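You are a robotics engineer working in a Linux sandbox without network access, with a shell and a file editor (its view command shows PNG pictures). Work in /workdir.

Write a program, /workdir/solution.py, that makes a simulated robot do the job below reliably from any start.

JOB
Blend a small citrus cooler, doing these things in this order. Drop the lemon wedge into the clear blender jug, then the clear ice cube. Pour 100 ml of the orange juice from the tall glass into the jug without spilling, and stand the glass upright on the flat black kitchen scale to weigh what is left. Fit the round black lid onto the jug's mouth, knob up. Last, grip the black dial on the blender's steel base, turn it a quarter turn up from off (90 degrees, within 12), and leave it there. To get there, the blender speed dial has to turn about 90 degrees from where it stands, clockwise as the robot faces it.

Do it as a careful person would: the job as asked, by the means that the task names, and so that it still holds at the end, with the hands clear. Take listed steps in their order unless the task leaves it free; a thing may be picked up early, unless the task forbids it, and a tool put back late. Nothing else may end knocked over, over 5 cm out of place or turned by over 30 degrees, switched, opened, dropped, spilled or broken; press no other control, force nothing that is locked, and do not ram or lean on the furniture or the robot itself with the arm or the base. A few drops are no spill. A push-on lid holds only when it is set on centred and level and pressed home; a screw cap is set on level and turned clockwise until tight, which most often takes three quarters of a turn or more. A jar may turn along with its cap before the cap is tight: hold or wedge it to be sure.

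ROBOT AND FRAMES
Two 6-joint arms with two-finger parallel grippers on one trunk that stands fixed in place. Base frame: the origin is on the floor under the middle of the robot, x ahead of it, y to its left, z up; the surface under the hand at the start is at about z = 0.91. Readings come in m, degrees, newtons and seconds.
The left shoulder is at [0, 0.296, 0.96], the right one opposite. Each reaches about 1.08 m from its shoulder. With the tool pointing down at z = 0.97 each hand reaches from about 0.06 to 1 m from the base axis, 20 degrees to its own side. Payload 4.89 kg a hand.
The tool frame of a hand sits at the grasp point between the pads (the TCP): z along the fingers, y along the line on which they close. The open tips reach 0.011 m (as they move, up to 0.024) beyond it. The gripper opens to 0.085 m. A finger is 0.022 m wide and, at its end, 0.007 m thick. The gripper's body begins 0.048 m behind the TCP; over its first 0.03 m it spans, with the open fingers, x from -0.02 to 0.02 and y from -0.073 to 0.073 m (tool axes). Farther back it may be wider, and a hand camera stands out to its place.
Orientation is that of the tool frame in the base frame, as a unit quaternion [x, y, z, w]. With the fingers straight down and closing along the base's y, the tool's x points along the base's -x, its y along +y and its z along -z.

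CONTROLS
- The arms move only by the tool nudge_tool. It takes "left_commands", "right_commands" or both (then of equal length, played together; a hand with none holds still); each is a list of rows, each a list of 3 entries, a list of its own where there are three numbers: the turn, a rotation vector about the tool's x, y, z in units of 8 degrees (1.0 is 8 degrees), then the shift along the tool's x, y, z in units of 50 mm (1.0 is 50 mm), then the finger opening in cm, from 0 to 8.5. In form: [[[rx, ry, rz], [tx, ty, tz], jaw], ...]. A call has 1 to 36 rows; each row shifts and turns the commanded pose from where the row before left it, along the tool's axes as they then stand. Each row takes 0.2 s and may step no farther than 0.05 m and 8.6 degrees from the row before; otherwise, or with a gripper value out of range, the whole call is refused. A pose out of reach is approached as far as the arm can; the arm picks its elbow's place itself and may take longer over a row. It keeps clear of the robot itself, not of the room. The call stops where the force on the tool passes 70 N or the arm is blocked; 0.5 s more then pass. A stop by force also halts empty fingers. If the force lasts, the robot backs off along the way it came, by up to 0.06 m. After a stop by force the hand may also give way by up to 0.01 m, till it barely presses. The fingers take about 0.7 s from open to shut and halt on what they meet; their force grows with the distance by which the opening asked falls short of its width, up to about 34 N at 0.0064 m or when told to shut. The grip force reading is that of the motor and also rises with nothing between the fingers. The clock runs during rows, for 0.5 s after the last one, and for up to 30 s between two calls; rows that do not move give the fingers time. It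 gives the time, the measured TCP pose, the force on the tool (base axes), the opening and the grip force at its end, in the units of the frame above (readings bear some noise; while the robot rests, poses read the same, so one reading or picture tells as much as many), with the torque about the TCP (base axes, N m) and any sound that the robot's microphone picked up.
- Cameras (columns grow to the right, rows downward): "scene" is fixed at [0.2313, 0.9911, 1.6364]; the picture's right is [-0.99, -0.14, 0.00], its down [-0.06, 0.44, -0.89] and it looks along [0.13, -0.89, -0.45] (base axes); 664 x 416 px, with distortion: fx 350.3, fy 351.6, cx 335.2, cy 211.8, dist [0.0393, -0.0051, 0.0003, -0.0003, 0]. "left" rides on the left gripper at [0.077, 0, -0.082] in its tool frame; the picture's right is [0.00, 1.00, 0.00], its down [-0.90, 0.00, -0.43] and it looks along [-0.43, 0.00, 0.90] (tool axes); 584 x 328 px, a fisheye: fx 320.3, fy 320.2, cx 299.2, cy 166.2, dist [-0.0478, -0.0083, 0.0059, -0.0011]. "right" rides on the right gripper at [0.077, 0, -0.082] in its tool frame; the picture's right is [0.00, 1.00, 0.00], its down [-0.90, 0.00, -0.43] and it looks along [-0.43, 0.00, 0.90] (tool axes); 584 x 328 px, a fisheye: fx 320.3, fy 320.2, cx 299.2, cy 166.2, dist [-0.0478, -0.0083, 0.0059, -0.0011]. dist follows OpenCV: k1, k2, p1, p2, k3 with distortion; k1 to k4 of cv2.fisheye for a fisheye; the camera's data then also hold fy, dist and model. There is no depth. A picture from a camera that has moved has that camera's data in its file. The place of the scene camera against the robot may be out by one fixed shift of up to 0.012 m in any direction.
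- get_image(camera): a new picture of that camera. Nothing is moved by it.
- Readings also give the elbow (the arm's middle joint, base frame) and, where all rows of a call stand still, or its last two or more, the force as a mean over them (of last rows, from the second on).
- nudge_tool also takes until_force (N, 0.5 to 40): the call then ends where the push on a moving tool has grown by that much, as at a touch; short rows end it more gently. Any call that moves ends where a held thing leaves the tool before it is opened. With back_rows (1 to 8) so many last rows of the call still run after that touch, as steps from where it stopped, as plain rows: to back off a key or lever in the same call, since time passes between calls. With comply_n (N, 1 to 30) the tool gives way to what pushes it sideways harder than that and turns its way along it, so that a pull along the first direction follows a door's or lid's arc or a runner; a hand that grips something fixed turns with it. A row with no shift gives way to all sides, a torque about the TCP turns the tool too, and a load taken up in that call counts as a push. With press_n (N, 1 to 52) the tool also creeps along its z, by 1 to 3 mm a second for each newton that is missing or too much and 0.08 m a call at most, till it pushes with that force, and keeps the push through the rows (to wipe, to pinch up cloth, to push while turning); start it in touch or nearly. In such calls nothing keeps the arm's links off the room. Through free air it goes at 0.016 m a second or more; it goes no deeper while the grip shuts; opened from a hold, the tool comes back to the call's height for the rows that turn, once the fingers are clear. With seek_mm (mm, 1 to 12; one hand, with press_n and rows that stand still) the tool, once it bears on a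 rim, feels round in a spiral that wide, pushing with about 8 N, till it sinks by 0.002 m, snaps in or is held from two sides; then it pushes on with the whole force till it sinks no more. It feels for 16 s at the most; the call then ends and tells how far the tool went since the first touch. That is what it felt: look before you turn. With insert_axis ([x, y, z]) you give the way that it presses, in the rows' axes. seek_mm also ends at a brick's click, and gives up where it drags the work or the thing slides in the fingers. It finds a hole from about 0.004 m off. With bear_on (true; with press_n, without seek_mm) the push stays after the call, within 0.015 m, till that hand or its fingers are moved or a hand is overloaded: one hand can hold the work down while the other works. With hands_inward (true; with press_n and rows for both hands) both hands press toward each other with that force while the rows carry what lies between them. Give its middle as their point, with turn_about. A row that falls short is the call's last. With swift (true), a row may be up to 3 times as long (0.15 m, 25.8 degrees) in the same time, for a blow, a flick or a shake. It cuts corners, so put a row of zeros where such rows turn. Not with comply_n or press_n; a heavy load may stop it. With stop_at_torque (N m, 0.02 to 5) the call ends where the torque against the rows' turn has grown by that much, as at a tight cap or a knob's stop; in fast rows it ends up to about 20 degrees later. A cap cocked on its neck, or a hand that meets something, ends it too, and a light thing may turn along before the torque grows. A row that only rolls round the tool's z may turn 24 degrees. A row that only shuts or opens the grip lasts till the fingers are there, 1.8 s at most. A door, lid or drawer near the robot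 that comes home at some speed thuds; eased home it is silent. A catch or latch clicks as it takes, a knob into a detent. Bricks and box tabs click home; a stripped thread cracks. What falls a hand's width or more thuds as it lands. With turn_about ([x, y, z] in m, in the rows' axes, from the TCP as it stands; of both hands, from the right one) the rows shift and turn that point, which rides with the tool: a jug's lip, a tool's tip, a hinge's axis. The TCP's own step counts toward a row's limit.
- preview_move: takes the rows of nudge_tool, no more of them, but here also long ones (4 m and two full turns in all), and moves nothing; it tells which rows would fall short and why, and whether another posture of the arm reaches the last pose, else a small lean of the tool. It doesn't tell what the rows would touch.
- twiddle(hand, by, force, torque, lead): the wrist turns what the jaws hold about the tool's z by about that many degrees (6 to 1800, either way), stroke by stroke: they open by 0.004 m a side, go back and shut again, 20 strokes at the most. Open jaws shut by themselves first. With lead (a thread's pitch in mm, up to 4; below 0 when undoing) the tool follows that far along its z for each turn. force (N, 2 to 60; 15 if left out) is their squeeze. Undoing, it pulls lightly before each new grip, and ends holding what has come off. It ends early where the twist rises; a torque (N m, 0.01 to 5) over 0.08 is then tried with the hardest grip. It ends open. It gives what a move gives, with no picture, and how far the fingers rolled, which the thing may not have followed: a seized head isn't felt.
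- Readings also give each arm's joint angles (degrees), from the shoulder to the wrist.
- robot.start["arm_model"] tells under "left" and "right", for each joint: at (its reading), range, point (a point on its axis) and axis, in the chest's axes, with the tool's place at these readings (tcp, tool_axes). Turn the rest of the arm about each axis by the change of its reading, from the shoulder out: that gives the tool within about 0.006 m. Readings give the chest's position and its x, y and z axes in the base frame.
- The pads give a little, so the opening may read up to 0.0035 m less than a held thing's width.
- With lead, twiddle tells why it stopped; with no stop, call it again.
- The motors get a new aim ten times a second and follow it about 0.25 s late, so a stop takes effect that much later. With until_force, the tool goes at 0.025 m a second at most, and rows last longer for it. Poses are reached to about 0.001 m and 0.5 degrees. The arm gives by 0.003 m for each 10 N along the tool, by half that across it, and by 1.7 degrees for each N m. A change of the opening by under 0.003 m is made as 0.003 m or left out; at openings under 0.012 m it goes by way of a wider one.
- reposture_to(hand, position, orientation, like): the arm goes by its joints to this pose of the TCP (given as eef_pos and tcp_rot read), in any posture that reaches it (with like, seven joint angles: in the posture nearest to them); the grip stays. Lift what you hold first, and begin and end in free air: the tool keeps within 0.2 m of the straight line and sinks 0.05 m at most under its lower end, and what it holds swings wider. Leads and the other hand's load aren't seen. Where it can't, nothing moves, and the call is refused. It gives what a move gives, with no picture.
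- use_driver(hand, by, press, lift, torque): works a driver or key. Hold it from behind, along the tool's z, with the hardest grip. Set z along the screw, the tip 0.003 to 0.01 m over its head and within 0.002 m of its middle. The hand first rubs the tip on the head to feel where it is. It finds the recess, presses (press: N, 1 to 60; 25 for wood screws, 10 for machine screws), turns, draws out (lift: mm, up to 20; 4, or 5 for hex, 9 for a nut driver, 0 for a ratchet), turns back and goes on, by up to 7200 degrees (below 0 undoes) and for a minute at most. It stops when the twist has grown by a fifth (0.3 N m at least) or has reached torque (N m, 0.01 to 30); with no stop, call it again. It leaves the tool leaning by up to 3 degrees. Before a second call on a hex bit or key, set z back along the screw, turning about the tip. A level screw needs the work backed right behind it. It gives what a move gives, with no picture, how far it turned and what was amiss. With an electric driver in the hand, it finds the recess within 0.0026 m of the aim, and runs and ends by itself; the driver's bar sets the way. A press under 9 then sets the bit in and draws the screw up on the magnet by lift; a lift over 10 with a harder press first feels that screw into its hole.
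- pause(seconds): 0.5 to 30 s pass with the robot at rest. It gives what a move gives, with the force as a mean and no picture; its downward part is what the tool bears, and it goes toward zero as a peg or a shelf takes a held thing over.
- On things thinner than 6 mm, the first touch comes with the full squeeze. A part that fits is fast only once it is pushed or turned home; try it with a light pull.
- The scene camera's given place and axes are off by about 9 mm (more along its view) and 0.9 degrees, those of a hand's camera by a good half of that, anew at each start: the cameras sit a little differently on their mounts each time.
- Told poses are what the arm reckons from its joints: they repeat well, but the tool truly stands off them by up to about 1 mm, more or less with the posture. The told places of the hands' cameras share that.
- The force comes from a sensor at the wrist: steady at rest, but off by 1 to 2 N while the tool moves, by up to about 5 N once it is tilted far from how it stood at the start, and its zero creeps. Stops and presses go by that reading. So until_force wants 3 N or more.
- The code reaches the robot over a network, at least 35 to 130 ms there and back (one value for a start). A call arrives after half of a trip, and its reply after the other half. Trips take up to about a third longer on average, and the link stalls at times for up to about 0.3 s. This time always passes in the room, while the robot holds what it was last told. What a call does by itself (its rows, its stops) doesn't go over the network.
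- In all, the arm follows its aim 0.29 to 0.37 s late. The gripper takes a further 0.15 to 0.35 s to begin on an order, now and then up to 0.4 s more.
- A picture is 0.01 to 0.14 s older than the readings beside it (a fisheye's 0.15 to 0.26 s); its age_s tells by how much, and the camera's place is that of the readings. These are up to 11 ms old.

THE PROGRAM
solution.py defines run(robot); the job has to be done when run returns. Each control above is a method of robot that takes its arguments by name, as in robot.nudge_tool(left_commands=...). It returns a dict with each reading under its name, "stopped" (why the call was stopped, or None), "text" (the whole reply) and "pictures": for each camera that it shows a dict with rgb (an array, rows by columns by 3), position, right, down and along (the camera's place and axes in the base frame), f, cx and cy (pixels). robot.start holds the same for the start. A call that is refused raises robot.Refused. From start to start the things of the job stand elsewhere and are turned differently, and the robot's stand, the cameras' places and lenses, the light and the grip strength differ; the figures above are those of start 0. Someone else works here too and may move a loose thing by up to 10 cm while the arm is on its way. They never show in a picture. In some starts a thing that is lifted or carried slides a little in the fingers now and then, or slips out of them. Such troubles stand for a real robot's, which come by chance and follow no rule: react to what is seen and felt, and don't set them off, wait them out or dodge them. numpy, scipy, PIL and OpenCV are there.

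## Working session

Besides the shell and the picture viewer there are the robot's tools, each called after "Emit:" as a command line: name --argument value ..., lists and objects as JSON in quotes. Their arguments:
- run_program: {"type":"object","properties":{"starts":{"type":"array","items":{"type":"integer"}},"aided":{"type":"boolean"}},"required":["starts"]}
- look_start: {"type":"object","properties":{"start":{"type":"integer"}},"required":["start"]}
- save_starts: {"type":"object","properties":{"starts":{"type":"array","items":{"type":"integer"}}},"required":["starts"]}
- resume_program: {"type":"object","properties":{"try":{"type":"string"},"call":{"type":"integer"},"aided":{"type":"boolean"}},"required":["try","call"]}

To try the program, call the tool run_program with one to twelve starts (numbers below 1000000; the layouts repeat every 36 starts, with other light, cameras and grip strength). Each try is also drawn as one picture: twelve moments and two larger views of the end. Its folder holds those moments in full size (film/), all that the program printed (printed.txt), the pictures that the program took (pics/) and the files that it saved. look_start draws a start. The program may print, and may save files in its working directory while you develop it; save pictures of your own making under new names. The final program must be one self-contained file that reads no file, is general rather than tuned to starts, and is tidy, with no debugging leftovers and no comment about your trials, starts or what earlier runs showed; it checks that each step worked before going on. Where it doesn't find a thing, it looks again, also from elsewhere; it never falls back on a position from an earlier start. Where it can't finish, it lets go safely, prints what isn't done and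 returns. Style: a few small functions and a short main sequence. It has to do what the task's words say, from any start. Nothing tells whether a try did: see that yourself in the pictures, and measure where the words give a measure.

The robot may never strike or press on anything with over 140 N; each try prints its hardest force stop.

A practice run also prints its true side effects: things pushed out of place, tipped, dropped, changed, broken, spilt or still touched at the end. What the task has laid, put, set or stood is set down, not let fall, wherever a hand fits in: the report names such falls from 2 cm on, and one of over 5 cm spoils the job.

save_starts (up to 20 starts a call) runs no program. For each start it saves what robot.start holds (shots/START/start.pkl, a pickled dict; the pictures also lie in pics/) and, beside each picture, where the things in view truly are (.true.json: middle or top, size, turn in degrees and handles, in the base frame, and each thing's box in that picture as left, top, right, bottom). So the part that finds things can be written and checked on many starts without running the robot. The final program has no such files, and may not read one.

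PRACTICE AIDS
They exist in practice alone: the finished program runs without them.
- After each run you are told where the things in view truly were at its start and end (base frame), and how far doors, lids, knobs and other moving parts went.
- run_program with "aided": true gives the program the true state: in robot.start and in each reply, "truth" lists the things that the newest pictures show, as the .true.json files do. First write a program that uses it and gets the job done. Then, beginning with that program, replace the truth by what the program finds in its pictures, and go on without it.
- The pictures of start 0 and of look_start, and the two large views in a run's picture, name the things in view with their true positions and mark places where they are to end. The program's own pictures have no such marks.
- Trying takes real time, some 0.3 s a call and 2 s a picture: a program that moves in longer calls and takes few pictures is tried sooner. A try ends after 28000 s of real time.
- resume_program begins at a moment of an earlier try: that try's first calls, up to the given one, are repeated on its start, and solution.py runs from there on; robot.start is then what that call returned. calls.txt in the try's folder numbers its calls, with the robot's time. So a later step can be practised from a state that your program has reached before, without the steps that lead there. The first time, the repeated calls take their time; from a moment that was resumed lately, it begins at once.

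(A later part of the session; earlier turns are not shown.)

```bash
cd /workdir && ls -la . src dev runs && cat src/a_head.py src/b_arm.py src/c_view.py
```

```text
.:
total 56
drwxr-xr-x  8 agent agent  4096 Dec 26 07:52 .
drwxr-xr-x 22 root  root   4096 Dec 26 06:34 ..
drwxr-xr-x  2 agent agent  4096 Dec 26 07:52 dev
drwxr-xr-x  2 agent agent  4096 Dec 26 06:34 pics
drwxr-xr-x  7 agent agent  4096 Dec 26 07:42 runs
drwxr-xr-x 38 agent agent  4096 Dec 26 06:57 shots
-rw-r--r--  1 agent agent 23375 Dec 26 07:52 solution.py
drwxr-xr-x  2 agent agent  4096 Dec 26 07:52 src
drwxr-xr-x  3 agent agent  4096 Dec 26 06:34 start0

dev:
total 74972
drwxr-xr-x 2 agent agent     4096 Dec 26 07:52 .
drwxr-xr-x 8 agent agent     4096 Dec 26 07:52 ..
-rw-r--r-- 1 agent agent     2012 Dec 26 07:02 base.py
-rw-r--r-- 1 agent agent     1543 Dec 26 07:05 cam.py
-rw-r--r-- 1 agent agent      970 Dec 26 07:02 e1.py
-rw-r--r-- 1 agent agent     1609 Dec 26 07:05 e2.py
-rw-r--r-- 1 agent agent     1574 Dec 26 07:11 e3.py
-rw-r--r-- 1 agent agent     2846 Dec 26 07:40 e4.py
-rw-r--r-- 1 agent agent     1008 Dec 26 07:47 f1.py
-rw-r--r-- 1 agent agent     2990 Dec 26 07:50 f2.py
-rw-r--r-- 1 agent agent     1201 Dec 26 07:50 f3.py
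-rw-r--r-- 1 agent agent 41757453 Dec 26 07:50 fing.pkl
-rw-r--r-- 1 agent agent     1090 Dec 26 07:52 g1.py
-rw-r--r-- 1 agent agent     8066 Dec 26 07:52 g2.py
-rw-r--r-- 1 agent agent     2430 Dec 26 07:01 kin.py
-rw-r--r-- 1 agent agent  4797068 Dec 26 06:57 m0.png
-rw-r--r-- 1 agent agent  4851986 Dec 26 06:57 m1.png
-rw-r--r-- 1 agent agent  4805507 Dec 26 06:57 m2.png
-rw-r--r-- 1 agent agent  4738712 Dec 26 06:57 m3.png
-rw-r--r-- 1 agent agent  4726359 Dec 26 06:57 m4.png
-rw-r--r-- 1 agent agent  4929688 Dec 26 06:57 m5.png
-rw-r--r-- 1 agent agent     2370 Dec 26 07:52 mock.py
-rw-r--r-- 1 agent agent      755 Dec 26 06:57 mont.py
-rw-r--r-- 1 agent agent     1104 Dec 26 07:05 o.py
-rw-r--r-- 1 agent agent      244 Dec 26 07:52 t1.py
-rw-r--r-- 1 agent agent      557 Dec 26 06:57 tab.py
-rw-r--r-- 1 agent agent    41490 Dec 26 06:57 tab.txt
-rw-r--r-- 1 agent agent     1090 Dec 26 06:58 tab2.py
-rw-r--r-- 1 agent agent  3837313 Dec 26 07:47 v.png
-rw-r--r-- 1 agent agent  2181518 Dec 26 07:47 v2.png

runs:
total 28
drwxr-xr-x 7 agent agent 4096 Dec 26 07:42 .
drwxr-xr-x 8 agent agent 4096 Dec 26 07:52 ..
drwxr-xr-x 3 agent agent 4096 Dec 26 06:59 003_start9
drwxr-xr-x 4 agent agent 4096 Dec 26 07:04 004_start5
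drwxr-xr-x 4 agent agent 4096 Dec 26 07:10 005_start5
drwxr-xr-x 4 agent agent 4096 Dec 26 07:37 006_start5
drwxr-xr-x 4 agent agent 4096 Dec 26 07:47 007_start3

src:
total 28
drwxr-xr-x 2 agent agent 4096 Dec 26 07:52 .
drwxr-xr-x 8 agent agent 4096 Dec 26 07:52 ..
-rw-r--r-- 1 agent agent 2717 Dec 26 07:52 a_head.py
-rw-r--r-- 1 agent agent 9590 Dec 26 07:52 b_arm.py
-rw-r--r-- 1 agent agent 1912 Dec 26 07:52 c_view.py
"""Blend a citrus cooler: lemon, ice, 100 ml of juice, glass on the scale, lid, dial.

Things are found by fitting their outlines to the hand cameras' pictures. Moves are
checked against a simple model of the arms and of what stands on the counter.
Lengths are in metres and angles in degrees; places are in the base frame.
"""
from collections import namedtuple
from itertools import product

import cv2
import numpy as np
from scipy.ndimage import map_coordinates
from scipy.optimize import least_squares
from scipy.spatial.transform import Rotation

COUNTER = 0.91
UP = np.array([0.0, 0.0, 1.0])

# Sizes of the things of the job; heights are above the floor.
JUG_RADIUS, JUG_TOP = 0.068, COUNTER + 0.355
DIAL_HEIGHT, DIAL_OUT, DIAL_SLOPE = COUNTER + 0.084, 0.081, 3.4
GLASS_RADIUS, GLASS_HEIGHT = 0.032, 0.15
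LID_RADIUS, LID_TOP, LID_PLUG = 0.073, COUNTER + 0.025, 0.012
PAN_TOP, PAN_BEHIND = COUNTER + 0.018, 0.018
ICE_SIDE = 0.025

Pose = namedtuple("Pose", "p R")


class Trouble(Exception):
    """A step did not go as it should."""


def unit(v):
    return v / (np.linalg.norm(v, axis=-1, keepdims=True) + 1e-12)


def toward(heading):
    """The level direction with this heading."""
    a = np.radians(heading)
    return np.stack([np.cos(a), np.sin(a), 0 * a], -1)


def heading_of(v):
    return np.degrees(np.arctan2(v[1], v[0]))


def at(xy, z):
    return np.array([xy[0], xy[1], z])


def level_hand(heading, pitch=0.0, roll=0.0):
    """Tool axes for fingers that point along a heading, with the camera on top."""
    forward = Rotation.from_euler("ZYX", [heading, pitch, roll], degrees=True).as_matrix()
    return forward @ np.array([[0.0, 0, 1], [0, -1, 0], [1, 0, 0]])


def hanging_hand(heading, lean=0.0):
    """Tool axes for fingers that point down and lean along a heading, the camera behind."""
    return level_hand(heading, 90 - lean, 180)


def backed(pose, distance):
    return Pose(pose.p - distance * pose.R[:, 2], pose.R)


def raised(pose, height):
    return Pose(pose.p + height * UP, pose.R)


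def line(a, b, speed=0.2, spin=38.0, ease=False):
    """Poses from a to b, one for each row of 0.2 s."""
    turn = Rotation.from_matrix(a.R.T @ b.R).as_rotvec()
    seconds = max(np.linalg.norm(b.p - a.p) / speed, np.degrees(np.linalg.norm(turn)) / spin)
    count = int(np.ceil(5 * seconds * (1.5 if ease else 1))) + (2 if ease else 0)
    s = np.linspace(0, 1, max(count, 1) + 1)[1:]
    s = s * s * (3 - 2 * s) if ease else s
    turns = Rotation.from_rotvec(s[:, None] * turn).as_matrix()
    return [Pose(a.p + k * (b.p - a.p), a.R @ r) for k, r in zip(s, turns)]


def chain(poses, **pace):
    return [pose for a, b in zip(poses, poses[1:]) for pose in line(a, b, **pace)]


# ---------------------------------------------------------------- arms

CAMERA = np.array([0.077, 0.0, -0.082])
CAMERA_TILT = 25.5
OPEN = 0.085
NO_LOAD = np.zeros((0, 4))


def tip_reach(gap):
    """How far the finger tips stand beyond the TCP at this opening."""
    return 0.024 - 0.013 * (gap / OPEN) ** 2.5


def hand_balls(gap):
    """Balls (x, y, z, radius) in tool axes that cover the gripper and its camera."""
    tip, half = tip_reach(gap), gap / 2
    finger = [(x, half + 0.005, tip - z, 0.007) for x in (-0.006, 0.006) for z in (0.006, 0.018, 0.03)]
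    finger += [(0, half + 0.012, tip - 0.046, 0.017), (0, 0.035 + 0.23 * gap, -0.058, 0.021),
               (0, 0.043, -0.082, 0.023)]
    body = [(0, 0, -0.08, 0.032), (0, 0, -0.115, 0.043), (0, 0, -0.155, 0.045), (0, 0, -0.2, 0.045),
            (0, 0, -0.25, 0.052), (0.082, 0, -0.092, 0.032), (0.055, 0, -0.125, 0.025)]
    return np.array(finger + [(x, -y, z, r) for x, y, z, r in finger] + body)


def block(xy, radius, top, half=(0.0, 0.0), bottom=0.0):
    """An upright obstacle: a rectangle of these half sides, grown by the radius."""
    return [xy[0], xy[1], half[0], half[1], radius, bottom, top]


def distance_to(blocks, points):
    """The distance from each point to the nearest block; below zero inside one."""
    b, p = np.array(blocks), points[..., None, :]
    side = np.linalg.norm(np.maximum(np.abs(p[..., :2] - b[:, :2]) - b[:, 2:4], 0), axis=-1) - b[:, 4]
    over = np.maximum(p[..., 2] - b[:, 6], b[:, 5] - p[..., 2])
    outside = np.hypot(np.maximum(side, 0), np.maximum(over, 0))
    return (outside + np.minimum(np.maximum(side, over), 0)).min(-1)


class Arm:
    """One arm with its gripper and camera."""

    def __init__(self, robot, name):
        self.robot, self.name = robot, name
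        self.side = 1 if name == "left" else -1
        self.reply = robot.start
        self.shoulder = np.add(robot.start["chest position"], robot.start["arm_model"][name]["point"][0])
        self.opening = OPEN
        self.load = NO_LOAD
        self.flipped = False  # the wrist's posture for a level hand
        self.mount = np.zeros(6)
        self.other = None

    @property
    def pose(self):
        axes = Rotation.from_quat(self.reply[self.name + "_tcp_rot"]).as_matrix()
        return Pose(np.array(self.reply[self.name + "_eef_pos"]), axes)

    @property
    def gap(self):
        return self.reply[self.name + "_finger_gap"]

    @property
    def home(self):
        """A pose in front of the counter that overlooks it and leaves room for the other arm."""
        if self.flipped:
            return Pose(np.array([0.33, -0.17, 1.25]), level_hand(0))
        if self.side > 0:
            return Pose(np.array([0.32, 0.36, 1.34]), hanging_hand(-25, 12))
        return Pose(np.array([0.29, -0.15, 1.34]), hanging_hand(10, 12))

    def heading_to(self, place):
        """The heading of the arm's plane when the hand is over this place."""
        d = place[:2] - self.shoulder[:2]
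        return heading_of(d) + self.side * np.degrees(np.arcsin(min(0.134 / np.linalg.norm(d), 1)))

    def skeleton(self, p, R):
        """Elbow and wrist joints for these tool poses, and whether the joints can take them."""
        z = R[:, :, 2]
        wrist3 = p - 0.242 * z
        d = wrist3 - self.shoulder
        span = np.hypot(d[:, 0], d[:, 1])
        plane = np.degrees(np.arctan2(d[:, 1], d[:, 0]) + self.side * np.arcsin(np.minimum(0.134 / span, 1)))
        across = toward(plane + 90)
        link = unit(np.cross(z, across)) * (-1 if self.flipped else 1)
        wrist2 = wrist3 - 0.1 * link
        wrist1 = wrist2 + 0.127 * self.side * across
        out, high = ((wrist1 - self.shoulder) * toward(plane)).sum(1), wrist1[:, 2] - self.shoulder[2]
        reach = np.hypot(out, high)
        rise = np.arctan2(high, out) + np.arccos(np.clip((0.425**2 + reach**2 - 0.392**2) / (0.85 * reach), -1, 1))
        elbow = self.shoulder + 0.425 * (np.cos(rise)[:, None] * toward(plane) + np.sin(rise)[:, None] * UP)
        unwound = (R[:, :, 0] * link).sum(1) < np.cos(np.radians(18))
        able = (span > 0.17) & (reach < 0.8) & (reach > 0.17) & unwound & (np.abs((z * across).sum(1)) < 0.96)
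        return elbow, wrist1, wrist2, wrist3, able

    def balls(self, poses, gap):
        """Centres and radii of balls that cover the arm at each pose, and which poses it can take."""
        p, R = np.array([q.p for q in poses]), np.array([q.R for q in poses])
        elbow, wrist1, wrist2, wrist3, able = self.skeleton(p, R)
        hand = np.vstack([hand_balls(gap), self.load])
        links = [a + s * (b - a) for a, b, steps in [(elbow, wrist1, np.linspace(0, 1, 8)),
                                                     (wrist1, wrist2, (-0.1, 0.5, 1)),
                                                     (wrist2, wrist3, (-0.12, 0.5))] for s in steps]
        centres = np.concatenate([p[:, None] + hand[:, :3] @ R.transpose(0, 2, 1), np.stack(links, 1)], 1)
        return centres, np.r_[hand[:, 3], np.full(len(links), 0.052)], able

    def clearance(self, poses, blocks, gap=None):
        """The free room round the arm at each pose; -1 where it cannot take the pose."""
        centres, radii, able = self.balls(poses, self.gap if gap is None else gap)
        others, sizes, _ = self.other.balls([self.other.pose], OPEN)
        big = sizes > 0.015
        apart = (np.linalg.norm(centres[:, :, None] - others[0, big], axis=-1) - sizes[big]).min(-1) - 0.02
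        room = np.minimum(distance_to(blocks, centres), apart) - radii
        return np.where(able, room.min(1), -1.0)

    def follow(self, poses, **options):
        """Play the poses as rows; gives the reason if the robot stopped on the way."""
        for first in range(0, len(poses), 36):
            rows, last = [], self.pose
            for pose in poses[first:first + 36]:
                turn = Rotation.from_matrix(last.R.T @ pose.R).as_rotvec(degrees=True)
                shift = last.R.T @ (pose.p - last.p)
                rows.append([(turn / 8).tolist(), (shift / 0.05).tolist(), 100 * self.opening])
                last = pose
            self.reply = self.robot.nudge_tool(**{self.name + "_commands": rows}, **options)
            if self.reply["stopped"]:
                return self.reply["stopped"]
        return None

    def move(self, poses):
        """Play the poses and make sure that the hand got to the last one."""
        stopped = self.follow(poses)
        if stopped or np.linalg.norm(self.pose.p - poses[-1].p) > 0.008:
            raise Trouble(f"the {self.name} hand did not get where it was sent ({stopped})")

    def go(self, goal, **pace):
        self.move(line(self.pose, goal, **pace))

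    def feel(self, goal, force):
        """Creep toward the goal; tells whether the hand met something first."""
        return bool(self.follow(line(self.pose, goal), until_force=force))

    def jaws(self, opening):
        self.opening = opening
        self.reply = self.robot.nudge_tool(**{self.name + "_commands": [[[0, 0, 0], [0, 0, 0], 100 * opening]]})

    def routes(self, goal):
        """Ways to the goal, the quickest first: straight, or by places above and in front."""
        start = self.pose
        ways = [[start, goal]]
        for height, back in product((1.05, 1.14, 1.24, 1.36, 1.42), (0.0, 0.08, 0.16)):
            first, last = (at(end.p - [back, 0, 0], max(end.p[2], height)) for end in (start, goal))
            for axes in (start.R, goal.R, self.home.R):
                ways += [[start, Pose(via, axes), goal] for via in (first, (first + last) / 2, last)]
                ways.append([start, Pose(first, axes), Pose(last, goal.R), goal])
                ways.append([start, Pose(first, start.R), Pose(last, axes), goal])
            ways.append([start, Pose(first, start.R), self.home, Pose(last, goal.R), goal])
        return sorted(ways, key=lambda way: sum(
            np.linalg.norm(b.p - a.p) + 0.1 * np.linalg.norm(b.R - a.R) + 0.02 for a, b in zip(way, way[1:])))

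    def travel(self, goal, blocks, **pace):
        """Go to the goal by the quickest route that keeps clear of the blocks."""
        gap = max(self.gap, self.opening)
        ends = self.clearance([self.pose, goal], blocks, gap)
        for way in self.routes(goal):
            poses = chain(way, speed=0.1)
            points = np.array([pose.p for pose in poses])
            near = [room + 0.25 * np.linalg.norm(points - end.p, axis=1) for room, end in zip(ends, (way[0], goal))]
            if np.all(self.clearance(poses, blocks, gap) > np.minimum(np.minimum(*near), 0.03) - 0.004):
                return self.move(chain(way, **pace))
        raise Trouble(f"there is no clear way for the {self.name} hand")

    def flip(self):
        """Change the wrist over to the posture that holds the hand level."""
        self.flipped = True
        axes = Rotation.from_matrix(self.home.R).as_quat().tolist()
        self.reply = self.robot.reposture_to(hand=self.name, position=self.home.p.tolist(), orientation=axes,
                                             like=[45, -20, 0, 115, 0, -135, 0])

    def look(self):
        picture = self.robot.get_image(camera=self.name)["pictures"][self.name]
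        return View(picture, self.pose, self.mount)


def viewpoint(target, heading, pitch, distance):
    """The pose of a hanging hand whose camera looks at the target from this side and distance."""
    axes = hanging_hand(heading, 90 - CAMERA_TILT - pitch)
    return Pose(target - distance * level_hand(heading, pitch)[:, 2] - axes @ CAMERA, axes)


# ---------------------------------------------------------------- pictures

class View:
    """A picture from a hand's fisheye camera, corrected for how the camera sits on its mount."""

    def __init__(self, picture, pose, mount):
        self.picture, self.pose = picture, pose
        self.rgb = np.asarray(picture["rgb"], np.float32)
        self.shade = cv2.GaussianBlur(np.log(self.rgb.mean(2) + 12), (0, 0), 0.7)
        self.focal = np.array([picture["f"], picture["fy"]])
        self.middle = np.array([picture["cx"], picture["cy"]])
        self.dist = np.asarray(picture["dist"], float)
        self.remount(mount)

    def remount(self, mount):
        """Shift and turn the camera from its place on the hand; both in tool axes."""
        tilt = Rotation.from_euler("y", -CAMERA_TILT, degrees=True).as_matrix()
        axes = Rotation.from_rotvec(mount[3:]).as_matrix() @ tilt @ np.array([[0.0, -1, 0], [1, 0, 0], [0, 0, 1]])
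        self.eye, self.axes = self.pose.p + self.pose.R @ (CAMERA + mount[:3]), self.pose.R @ axes
        return self

    def pixels(self, points):
        q = (points - self.eye) @ self.axes
        r = np.hypot(q[..., 0], q[..., 1]) + 1e-12
        angle = np.minimum(np.arctan2(r, q[..., 2]), 1.3)
        bent = angle * np.polyval([*self.dist[::-1], 1], angle**2)
        return self.middle + self.focal * q[..., :2] * (bent / r)[..., None]

    def ground(self, pixels, z):
        """Where the rays through these pixels meet the level plane at height z."""
        d = (np.asarray(pixels, float) - self.middle) / self.focal
        bent = angle = np.linalg.norm(d, axis=-1, keepdims=True)
        for _ in range(6):
            angle = bent / np.polyval([*self.dist[::-1], 1], angle**2)
        ray = np.concatenate([unit(d) * np.sin(angle), np.cos(angle)], -1) @ self.axes.T
        return self.eye + ray * (z - self.eye[2]) / np.minimum(ray[..., 2:], -1e-3)
```

```bash
cd /workdir && cat dev/g1.py dev/g2.py dev/mock.py dev/t1.py dev/kin.py dev/cam.py dev/tab2.py
```

```text
import pickle, time
class Dev:
    def __init__(s, robot):
        s.r=robot; s.start=robot.start; s.Refused=robot.Refused; s.T={}; s.log=[]; s.tag='start'; s.last=robot.start; s.note(robot.start)
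    def note(s,rep):
        if 'left_eef_pos' in rep: s.last=rep
        for t in rep.get('truth') or []: s.T[t['name']]=t
        for cam,pic in (rep.get('pictures') or {}).items():
            if cam=='scene': continue
            s.log.append(dict(tag=s.tag,hand=cam,pic=dict(pic,rgb=np.asarray(pic['rgb'],np.uint8)),p=s.last[cam+'_eef_pos'],q=s.last[cam+'_tcp_rot'],gap=s.last[cam+'_finger_gap'],t=s.last['t'],truth=dict(s.T)))
        return rep
    def __getattr__(s,n):
        def call(**k):
            rep=s.note(getattr(s.r,n)(**k))
            extra=[l for l in rep['text'].split('\n') if l and not l.startswith(('left_','right_','chest','t:','left joints','right joints','taken'))]
            if extra: print('   >',rep.get('t'),[e[:110] for e in extra])
            return rep
        return call
    def save(s):
        with open('log.pkl','wb') as f: pickle.dump(s.log,f)

def blocks_of(T,skip=()):
    B=np.array(T['blender speed dial']['pivot'][:2])+[0.081,0]
    b=[block(B,0.087,1.06),block(B,0.07,1.268),block(B+[-0.095,0],0.018,1.013,bottom=0.975),block(B+[-0.08,0],0.004,1.03,(0,0.033),0.958),
       block(B+[0,-0.08],0.012,1.25,(0,0.03),1.115),block(B+[0.118,0.418],0.09,1.13),block(B+[0.118,0.31],0.025,1.11),block(B+[0.02,0.36],0.02,0.96),
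       block(B+[-0.15,0.515],0.045,0.99,(0,0.015)),block(B+[0.25,-1.0],0,3,(0.497,0.5)),block(B+[0.88,0],0,3,(0.5,2)),block([-0.11,0],0.04,1.5),block([-0.06,0],0.1,1.62,bottom=1.48),
       block(B+[-0.022,-0.32],0,0.93,(0.11,0.085))]
    if 'glass' not in skip: b.append(block(T['tall glass']['centre'],0.033,1.06))
    if 'lid' not in skip: b+=[block(T['blender lid']['centre'],0.074,0.935),block(T['blender lid']['centre'],0.026,0.95)]
    if 'ice' not in skip: b.append(block(T['ice cube']['centre'],0.016,0.935))
    return B,b
def plan_pinch(arms,xy,headings,opening,blocks):
    best=(-9,)
    for arm in arms:
        opts=[]
        for h,dh,lean in product(headings,(0,-12,12),(0,-12,12,-24,24,32)):
            R=hanging_hand(h+dh,lean)
            low=(tip_reach(0.026)*np.cos(np.radians(lean))+0.011*abs(np.sin(np.radians(lean))))
            g=Pose(at(xy,COUNTER+0.012)-0.012*R[:,2],R); g=raised(g,COUNTER+0.002+low-g.p[2])
            opts.append((g,0.0002*abs(lean)+0.0005*abs(dh)+0.00002*abs((h+dh-arm.heading_to(xy)+180)%360-180)))
        c=arm.clearance([backed(g,d) for g,_ in opts for d in (0,0.025,0.05,0.075,0.1)],blocks,opening).reshape(len(opts),-1).min(1)
        sc=np.minimum(c,0.025)-[o[1] for o in opts]-0.01*np.linalg.norm(xy[:2]-arm.shoulder[:2])
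        k=sc.argmax()
        if sc[k]>best[0]: best=(sc[k],arm,opts[k][0],c[k])
    return best[1:]
def close_views(arm,P,blocks,n=2):
    opts=[(h,pt,d) for h in range(-90,61,15) for pt in (45,58,72) for d in (0.2,0.25,0.32)]
    poses=[viewpoint(P,*o) for o in opts]
    c=arm.clearance(poses,blocks,OPEN)
    eyes=np.array([q.p+q.R@CAMERA for q in poses]); sight=distance_to(blocks,P+(eyes-P)[:,None]*np.linspace(0.12,1,12)[:,None]).min(1)
    cost=np.array([abs(h+20)/300+abs(pt-55)/100+d*3 for h,pt,d in opts])+9*(c<0.02)+3*(sight<0.018)
    out=[]
    for k in range(n):
        i=cost.argmin(); out.append(poses[i]); print('   view',opts[i],round(cost[i],2)); cost=cost+np.array([0.6*(abs(o[0]-opts[i][0])<40) for o in opts])
    return out
def drop(dev,arm,B,blocks):
    h=arm.heading_to(B)
    poses=[Pose(at(B,JUG_TOP+0.035),hanging_hand(h,l)) for l in (15,30,45)]
    arm.load=np.array([[0,0,0.012,0.036]])
    g=next(q for q in poses if arm.clearance([raised(q,0.07)],blocks)[0]>0)
    arm.travel(raised(g,0.05),blocks); arm.go(g)
    print('   over the jug',arm.gap); dev.tag='held'; arm.look()
    arm.jaws(0.055); arm.load=NO_LOAD; arm.go(raised(g,0.05))
    arm.opening=OPEN
    arm.travel(viewpoint(at(B,JUG_TOP),h,62,0.2),blocks); dev.tag='jug'; arm.look()
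    arm.travel(arm.home,blocks)
def gather(dev):
    L,Rr=Arm(dev,'left'),Arm(dev,'right'); L.other,Rr.other=Rr,L
    T=dev.T
    dev.tag='home'
    for a in (Rr,L): a.go(a.home)
    for a in (Rr,L): a.look()
    B,bl=blocks_of(T)
    dev.tag='search'
    for a,dy,h in [(L,0.27,-10),(L,0.16,-40),(L,0.04,-15),(Rr,-0.06,0),(Rr,-0.18,-15)]:
        if a is Rr and dy==-0.06: L.travel(L.home,bl)
        for pt,d in [(50,0.33),(58,0.33),(65,0.36),(70,0.42)]:
            g=viewpoint(at(B+[-0.12,dy],COUNTER),h,pt,d)
            if a.clearance([g],bl)[0]>0.02: a.travel(g,bl); a.look(); print('search',dy,h,pt,d); break
        else: print('no view',dy,h)
    Rr.travel(Rr.home,bl)
    for name,key in (('lemon wedge','lemon'),('ice cube','ice')):
      for attempt in range(2):
        def heads():
            t=T[name]
            if key=='ice': return [t['yaw']+90*k for k in range(4)]
            c=np.array(t['corners']); i,j=np.unravel_index(np.linalg.norm(c[:,None]-c,axis=-1).argmax(),(len(c),len(c)))
            return [heading_of(c[i]-c[j])+180*k for k in range(2)]
        B,bl=blocks_of(T,(key,)); P=np.array(T[name]['centre'])
        arm,g,c=plan_pinch((L,Rr),P,heads(),0.055,bl)
        dev.tag='close_'+key
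        for v in close_views(arm,P,bl): arm.travel(v,bl); arm.look()
        if np.linalg.norm(P-T[name]['centre'])>0.002: print('MOVED',name,P,T[name]['centre'],dev.last['t'])
        P=np.array(T[name]['centre']); B,bl=blocks_of(T,(key,))
        arm,g,c=plan_pinch((arm,),P,heads(),0.055,bl)
        print(name,arm.name,'clear',round(c,3),g.p.round(3),g.R[:,2].round(2),g.R[:,0].round(2),dev.last['t'])
        arm.opening=0.055; arm.travel(backed(g,0.09),bl); dev.tag='hover_'+key; arm.look()
        if np.linalg.norm(P-T[name]['centre'])>0.002: print('MOVED',name,P,T[name]['centre'],dev.last['t']); arm.opening=OPEN; arm.travel(arm.home,bl); continue
        arm.go(backed(g,0.035)); hit=arm.feel(g,5); arm.jaws(0); print('   hit',hit,'gap',arm.gap,arm.pose.p,arm.reply[arm.name+'_wrist_force'])
        try:
            arm.go(backed(g,0.09)); print('   lifted',arm.gap)
            if arm.gap<0.01: raise Trouble('empty')
            drop(dev,arm,B,bl); print('   after',T[name]['centre'],dev.last['t']); break
        except Trouble as e:
            print('TROUBLE',e); arm.look(); arm.load=NO_LOAD; arm.jaws(OPEN); arm.travel(arm.home,bl); arm.look()
    B,bl=blocks_of(T,('ice',))
    dev.tag='home2'
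    for a in (Rr,L): a.look()
    # glass, not gripped
    Rr.flip(); G=np.array(T['tall glass']['centre']); _,bg=blocks_of(T,('ice','glass'))
    hs=np.arange(-30,51,10); gs=[Pose(at(G,0.98),level_hand(h)) for h in hs]
    c=np.array([Rr.clearance([backed(g,d) for d in (0,0.03,0.06,0.09)],bg,OPEN).min() for g in gs]); k=(np.minimum(c,0.03)-0.0001*abs(hs)).argmax(); g=gs[k]
    print('glass',hs[k],c.round(3))
    dev.tag='glass'
    try:
        Rr.travel(raised(backed(g,0.09),0.04),bl); Rr.look()
        if np.linalg.norm(G-T['tall glass']['centre'])>0.002: raise Trouble('MOVED glass')
        Rr.go(backed(g,0.09)); Rr.look()
        if np.linalg.norm(G-T['tall glass']['centre'])>0.002: raise Trouble('MOVED glass')
        Rr.go(g,speed=0.1); Rr.look(); Rr.go(backed(g,0.09))
    except Trouble as e: print('TROUBLE',e,T['tall glass']); B,bl=blocks_of(T,('ice',))
    Rr.travel(Rr.home,bl)
    # lid
    _,bn=blocks_of(T,('ice','lid')); h=L.heading_to(B)
    dev.tag='jug'; L.travel(viewpoint(at(B,JUG_TOP),h,55,0.21),bl); L.look()
    for attempt in range(2):
        P=np.array(T['blender lid']['centre'])
        opts=[(hh,Pose(at(P,0.9565),hanging_hand(hh,15))) for hh in range(-90,31,15)]
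        c=np.array([L.clearance([backed(g,d) for d in (0,0.04,0.08,0.12)],bn,0.075).min() for _,g in opts]); k=(np.minimum(c,0.03)-0.0001*abs(np.array([o[0] for o in opts])-h)).argmax(); g=opts[k][1]
        print('lid',opts[k][0],c.round(3))
        dev.tag='lid'; L.travel(viewpoint(at(P,0.93),opts[k][0],55,0.24),bl); L.look()
        if np.linalg.norm(P-T['blender lid']['centre'])<0.002: break
        print('MOVED lid',P,T['blender lid']['centre']); B,bl=blocks_of(T,('ice',))
    L.opening=0.075; L.travel(backed(g,0.04),bn); L.look(); L.feel(g,5); L.jaws(0); print('   gap',L.gap)
    c0=g.R.T@(at(P,0.925)-g.p); L.load=np.array([[*(c0+g.R.T@toward(a)*0.055),0.022] for a in range(0,360,30)])
    L.go(raised(g,0.08)); dev.tag='lid_held'; L.look()
    s=Pose(at(B,g.p[2]+JUG_TOP-LID_PLUG-COUNTER),hanging_hand(h,15))
    L.travel(raised(s,0.04),bn); L.look(); L.go(raised(s,0.02)); print('   touch',L.feel(raised(s,-0.01),12),L.pose.p-s.p)
    L.jaws(0.075); L.load=NO_LOAD; L.go(backed(s,0.04)); L.opening=OPEN; bn.append(block(B,0.075,1.293)); L.travel(L.home,bn)
    dev.tag='lid_on'; L.look()
    Rr.travel(Pose(at(B-0.19*toward(25)[:2],1.22),level_hand(25)),bn); Rr.look(); print('   lid',T['blender lid'])
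    D=Pose(at(B-[0.1,0],0.995),level_hand(0,DIAL_SLOPE))
    dev.tag='dial'; Rr.travel(backed(D,0.08),bn); Rr.look(); print('end',dev.last['t'])
def run(robot):
    dev=Dev(robot)
    try: gather(dev)
    except Trouble as e: print('TROUBLE',e)
    finally: dev.save()
"kinematic stand-in for the robot: checks limits with the real arm model, no pictures"
import sys,pickle,numpy as np; sys.path.insert(0,'/workdir/dev')
from scipy.spatial.transform import Rotation as Rot
from kin import fk,ik,AM
from tab2 import truth
class Refused(Exception): pass
class Mock:
    Refused=Refused
    def __init__(s,n,check=True):
        s.start=pickle.load(open(f'/workdir/shots/{n}/start.pkl','rb')); s.T=truth(n); s.start['truth']=list(s.T.values()); s.st={k:v for k,v in s.start.items() if k!='pictures'}; s.st['text']=''; s.check=check; s.warn=set(); s.hold={}
    def nudge_tool(s,**k):
        s.st=dict(s.st)
        for h in('left','right'):
            rows=k.get(h+'_commands')
            if not rows: continue
            assert len(rows)<=36
            p=np.array(s.st[h+'_eef_pos']);R=Rot.from_quat(s.st[h+'_tcp_rot']).as_matrix(); q=np.array(s.st[h+'_joint angles'],float)
            for r,t,j in rows:
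                assert np.linalg.norm(r)*8<=8.6 and np.linalg.norm(t)<=1 and 0<=j<=8.5+1e-9,(r,t,j)
                p=p+R@np.array(t)*.05; R=R@Rot.from_rotvec(np.radians(np.array(r)*8)).as_matrix()
                s.st['t']+=0.2 if 'until_force' not in k else max(0.2,np.linalg.norm(t)*2)
                if s.check:
                    q0=q.copy(); q0[3]=max(q0[3],8); q,e=ik(h,p,R,q0); rg=np.array(AM[h]['range'])
                    if e>0.02 or np.any(q<rg[:,0]-.5) or np.any(q>rg[:,1]+.5): print('  LIMIT',h,p.round(3),q.round(),round(e,3))
            s.st[h+'_eef_pos']=p.tolist(); s.st[h+'_tcp_rot']=Rot.from_matrix(R).as_quat().tolist(); s.st[h+'_joint angles']=q.tolist()
            if j>0: s.hold[h]=None
            elif not s.hold.get(h): s.hold[h]=0.03 if p[2]<0.948 else 0.0515 if p[2]<0.97 else 0.0336 if abs(p[1]-s.T['blender speed dial']['centre'][1])<0.01 else 0.0624
            s.st[h+'_finger_gap']=s.hold[h] or j/100
        s.st['t']+=0.6
        return s.st
    def reposture_to(s,hand,position,orientation,like):
        s.st=dict(s.st); q,e=ik(hand,np.array(position),Rot.from_quat(orientation).as_matrix(),like); s.st['t']+=5
        s.st.update({hand+'_eef_pos':position,hand+'_tcp_rot':orientation,hand+'_joint angles':q.tolist()}); return s.st
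    def get_image(s,camera): return dict(text='',pictures={camera:s.start['pictures'][camera]})
    def pause(s,seconds): s.st['t']+=seconds; return s.st
import sys,os,time; sys.path[:0]=['/workdir','/workdir/dev']
from mock import *
import solution
solution.Dev.save=lambda s:None
for n in map(int,sys.argv[1:]):
    t=time.time(); print('==',n); solution.run(Mock(n)); print('cpu',time.time()-t)
import pickle,numpy as np
from scipy.spatial.transform import Rotation as Rot
from scipy.optimize import least_squares
S=pickle.load(open('/workdir/shots/0/start.pkl','rb'))
AM=S['arm_model']; CH=np.array(S['chest position'])
def fk(hand,q,AM=AM):
    m=AM[hand]; R=np.eye(3); t=np.zeros(3); pts=[]
    for i in range(7):
        p=np.array(m['point'][i]); a=np.array(m['axis'][i])
        pts.append(R@p+t+CH)
        if i==2: continue
        r=Rot.from_rotvec(a/np.linalg.norm(a)*np.radians(q[i]-m['at'][i])).as_matrix()
        t=t+R@(p-r@p); R=R@r
    return R@np.array(m['tcp'])+t+CH, R@np.array(m['tool_axes']).T, np.array(pts)
def ik(hand,p,R,q0):
    idx=[0,1,3,4,5,6]
    def f(x):
        q=np.zeros(7);q[idx]=x
        a,b,_=fk(hand,q)
        return np.r_[(a-p)*5,Rot.from_matrix(b@R.T).as_rotvec()]
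    r=least_squares(f,np.array(q0,float)[idx],method='lm')
    q=np.zeros(7);q[idx]=r.x
    return q,np.linalg.norm(r.fun)
def allik(hand,p,R,n=60):
    rng=np.random.default_rng(0); rg=np.array(AM[hand]['range']); out=[]
    for k in range(n):
        q,e=ik(hand,p,R,rng.uniform(rg[:,0],rg[:,1]))
        if e>1e-4: continue
        mid=rg.mean(1); q=(q-mid+180)%360-180+mid; q[2]=0
        if np.any(q<rg[:,0]-1e-6) or np.any(q>rg[:,1]+1e-6): continue
        if not any(np.abs(q-o).max()<1 for o in out): out.append(q)
    return out
def ori(yaw,pitch,roll):
    "fingers along heading yaw, pitched down by pitch; roll 0 = camera on top/far side"
    y,p=np.radians([yaw,pitch])
    z=np.array([np.cos(y)*np.cos(p),np.sin(y)*np.cos(p),-np.sin(p)])
    x=np.array([np.cos(y)*np.sin(p),np.sin(y)*np.sin(p),np.cos(p)])
    return np.c_[x,np.cross(z,x),z]@Rot.from_euler('z',roll,degrees=True).as_matrix()
if __name__=='__main__':
    np.set_printoptions(precision=2,suppress=True,linewidth=200)
    for name,hand,p,o in [('glass','right',[.49,-.15,1.0],(0,0,0)),('glass','right',[.49,-.15,1.0],(0,30,0)),('glass','right',[.36,-.15,1.0],(0,0,0)),('glass','right',[.36,-.15,1.0],(0,30,0)),('glass','right',[.36,-.15,1.0],(30,30,0)),('scale','right',[.546,-.3,1.02],(0,30,0)),('scale','left',[.546,-.3,1.02],(-30,30,0)),('pour','right',[.55,-.1,1.3],(0,0,-75)),('dial','right',[.457,.02,.995],(0,3,0)),('dial','left',[.457,.02,.995],(0,3,0))]:
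        print(name,hand,p,o)
        for q in allik(hand,np.array(p),ori(*o)):
            print('   ',q,'elbow',fk(hand,q)[2][3],'w1',fk(hand,q)[2][4],'w2',fk(hand,q)[2][5])
import numpy as np,cv2,json,pickle
def load(png):
    c=json.load(open(png[:-4]+'.json'))
    c={k:(np.array(v) if isinstance(v,list) else v) for k,v in c.items()}
    c['rgb']=cv2.imread(png)[:,:,::-1].copy(); return c
def project(c,P):
    q=(np.asarray(P,float)-c['position'])@np.c_[c['right'],c['down'],c['along']]
    k=c['dist']
    if c['model']=='fisheye':
        r=np.hypot(q[...,0],q[...,1])+1e-12; t=np.arctan2(r,q[...,2])
        s=t*(1+k[0]*t**2+k[1]*t**4+k[2]*t**6+k[3]*t**8)/r
        s=np.where(t<1.4,s,1e3/r)
        x,y=q[...,0]*s,q[...,1]*s
    else:
        z=np.maximum(q[...,2],1e-3); a,b=q[...,0]/z,q[...,1]/z; r2=np.minimum(a*a+b*b,4)
        s=1+k[0]*r2+k[1]*r2**2+k[4]*r2**3
        x=a*s+2*k[2]*a*b+k[3]*(r2+2*a*a); y=b*s+k[2]*(r2+2*b*b)+2*k[3]*a*b
    return np.stack([c['cx']+c['f']*x,c['cy']+c['fy']*y],-1)
def rays(c,uv):
    uv=np.asarray(uv,float); K=np.array([[c['f'],0,c['cx']],[0,c['fy'],c['cy']],[0,0,1]])
    f=cv2.fisheye.undistortPoints if c['model']=='fisheye' else cv2.undistortPoints
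    n=f(uv.reshape(-1,1,2),K,np.array(c['dist'],float)).reshape(uv.shape)
    d=n[...,:1]*c['right']+n[...,1:]*c['down']+c['along']
    return d/np.linalg.norm(d,axis=-1,keepdims=True)
def onplane(c,uv,z):
    d=rays(c,uv); return c['position']+d*((z-c['position'][2])/d[...,2:])
def ortho(c,xs,ys,z,img=None):
    X,Y=np.meshgrid(xs,ys,indexing='ij'); uv=project(c,np.stack([X,Y,np.full_like(X,z)],-1)).astype(np.float32)
    return cv2.remap(c['rgb'] if img is None else img,uv[...,0],uv[...,1],cv2.INTER_LINEAR)
import json,pickle,glob,numpy as np
def truth(s):
    T={}
    for c in ['scene','left','right']:
        for t in json.load(open(f'shots/{s}/pics/000_{c}.true.json'))['things']:
            T.setdefault(t['name'],t)
    return T
if __name__=='__main__':
  for s in range(36):
    T=truth(s)
    st=pickle.load(open(f'shots/{s}/start.pkl','rb'))
    g=lambda n,k='centre':T[n][k][:2] if n in T else None
    d=T.get('blender speed dial')
    b=np.array([T['blender jug']['handles'][0][0],d['centre'][1]]) if d else None
    rel=lambda n:(np.round(np.array(g(n))-b,3).tolist() if n in T else None)
    print(s,'bl',b,T['blender jug']['yaw'],'lem',rel('lemon wedge'),'ice',rel('ice cube'),'gl',rel('tall glass'),'lid',rel('blender lid'),'pan',np.round(np.array(g('kitchen scale pan','top'))-b,3) if 'kitchen scale pan' in T else None,'Rz',st['right_eef_pos'][2],st['left_eef_pos'][2], [n for n in T if n not in ('lemon wedge','ice cube','tall glass','blender lid','kitchen scale pan','blender jug','blender speed dial','kitchen scale tare button','kitchen scale','blender','blender drive')])
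```

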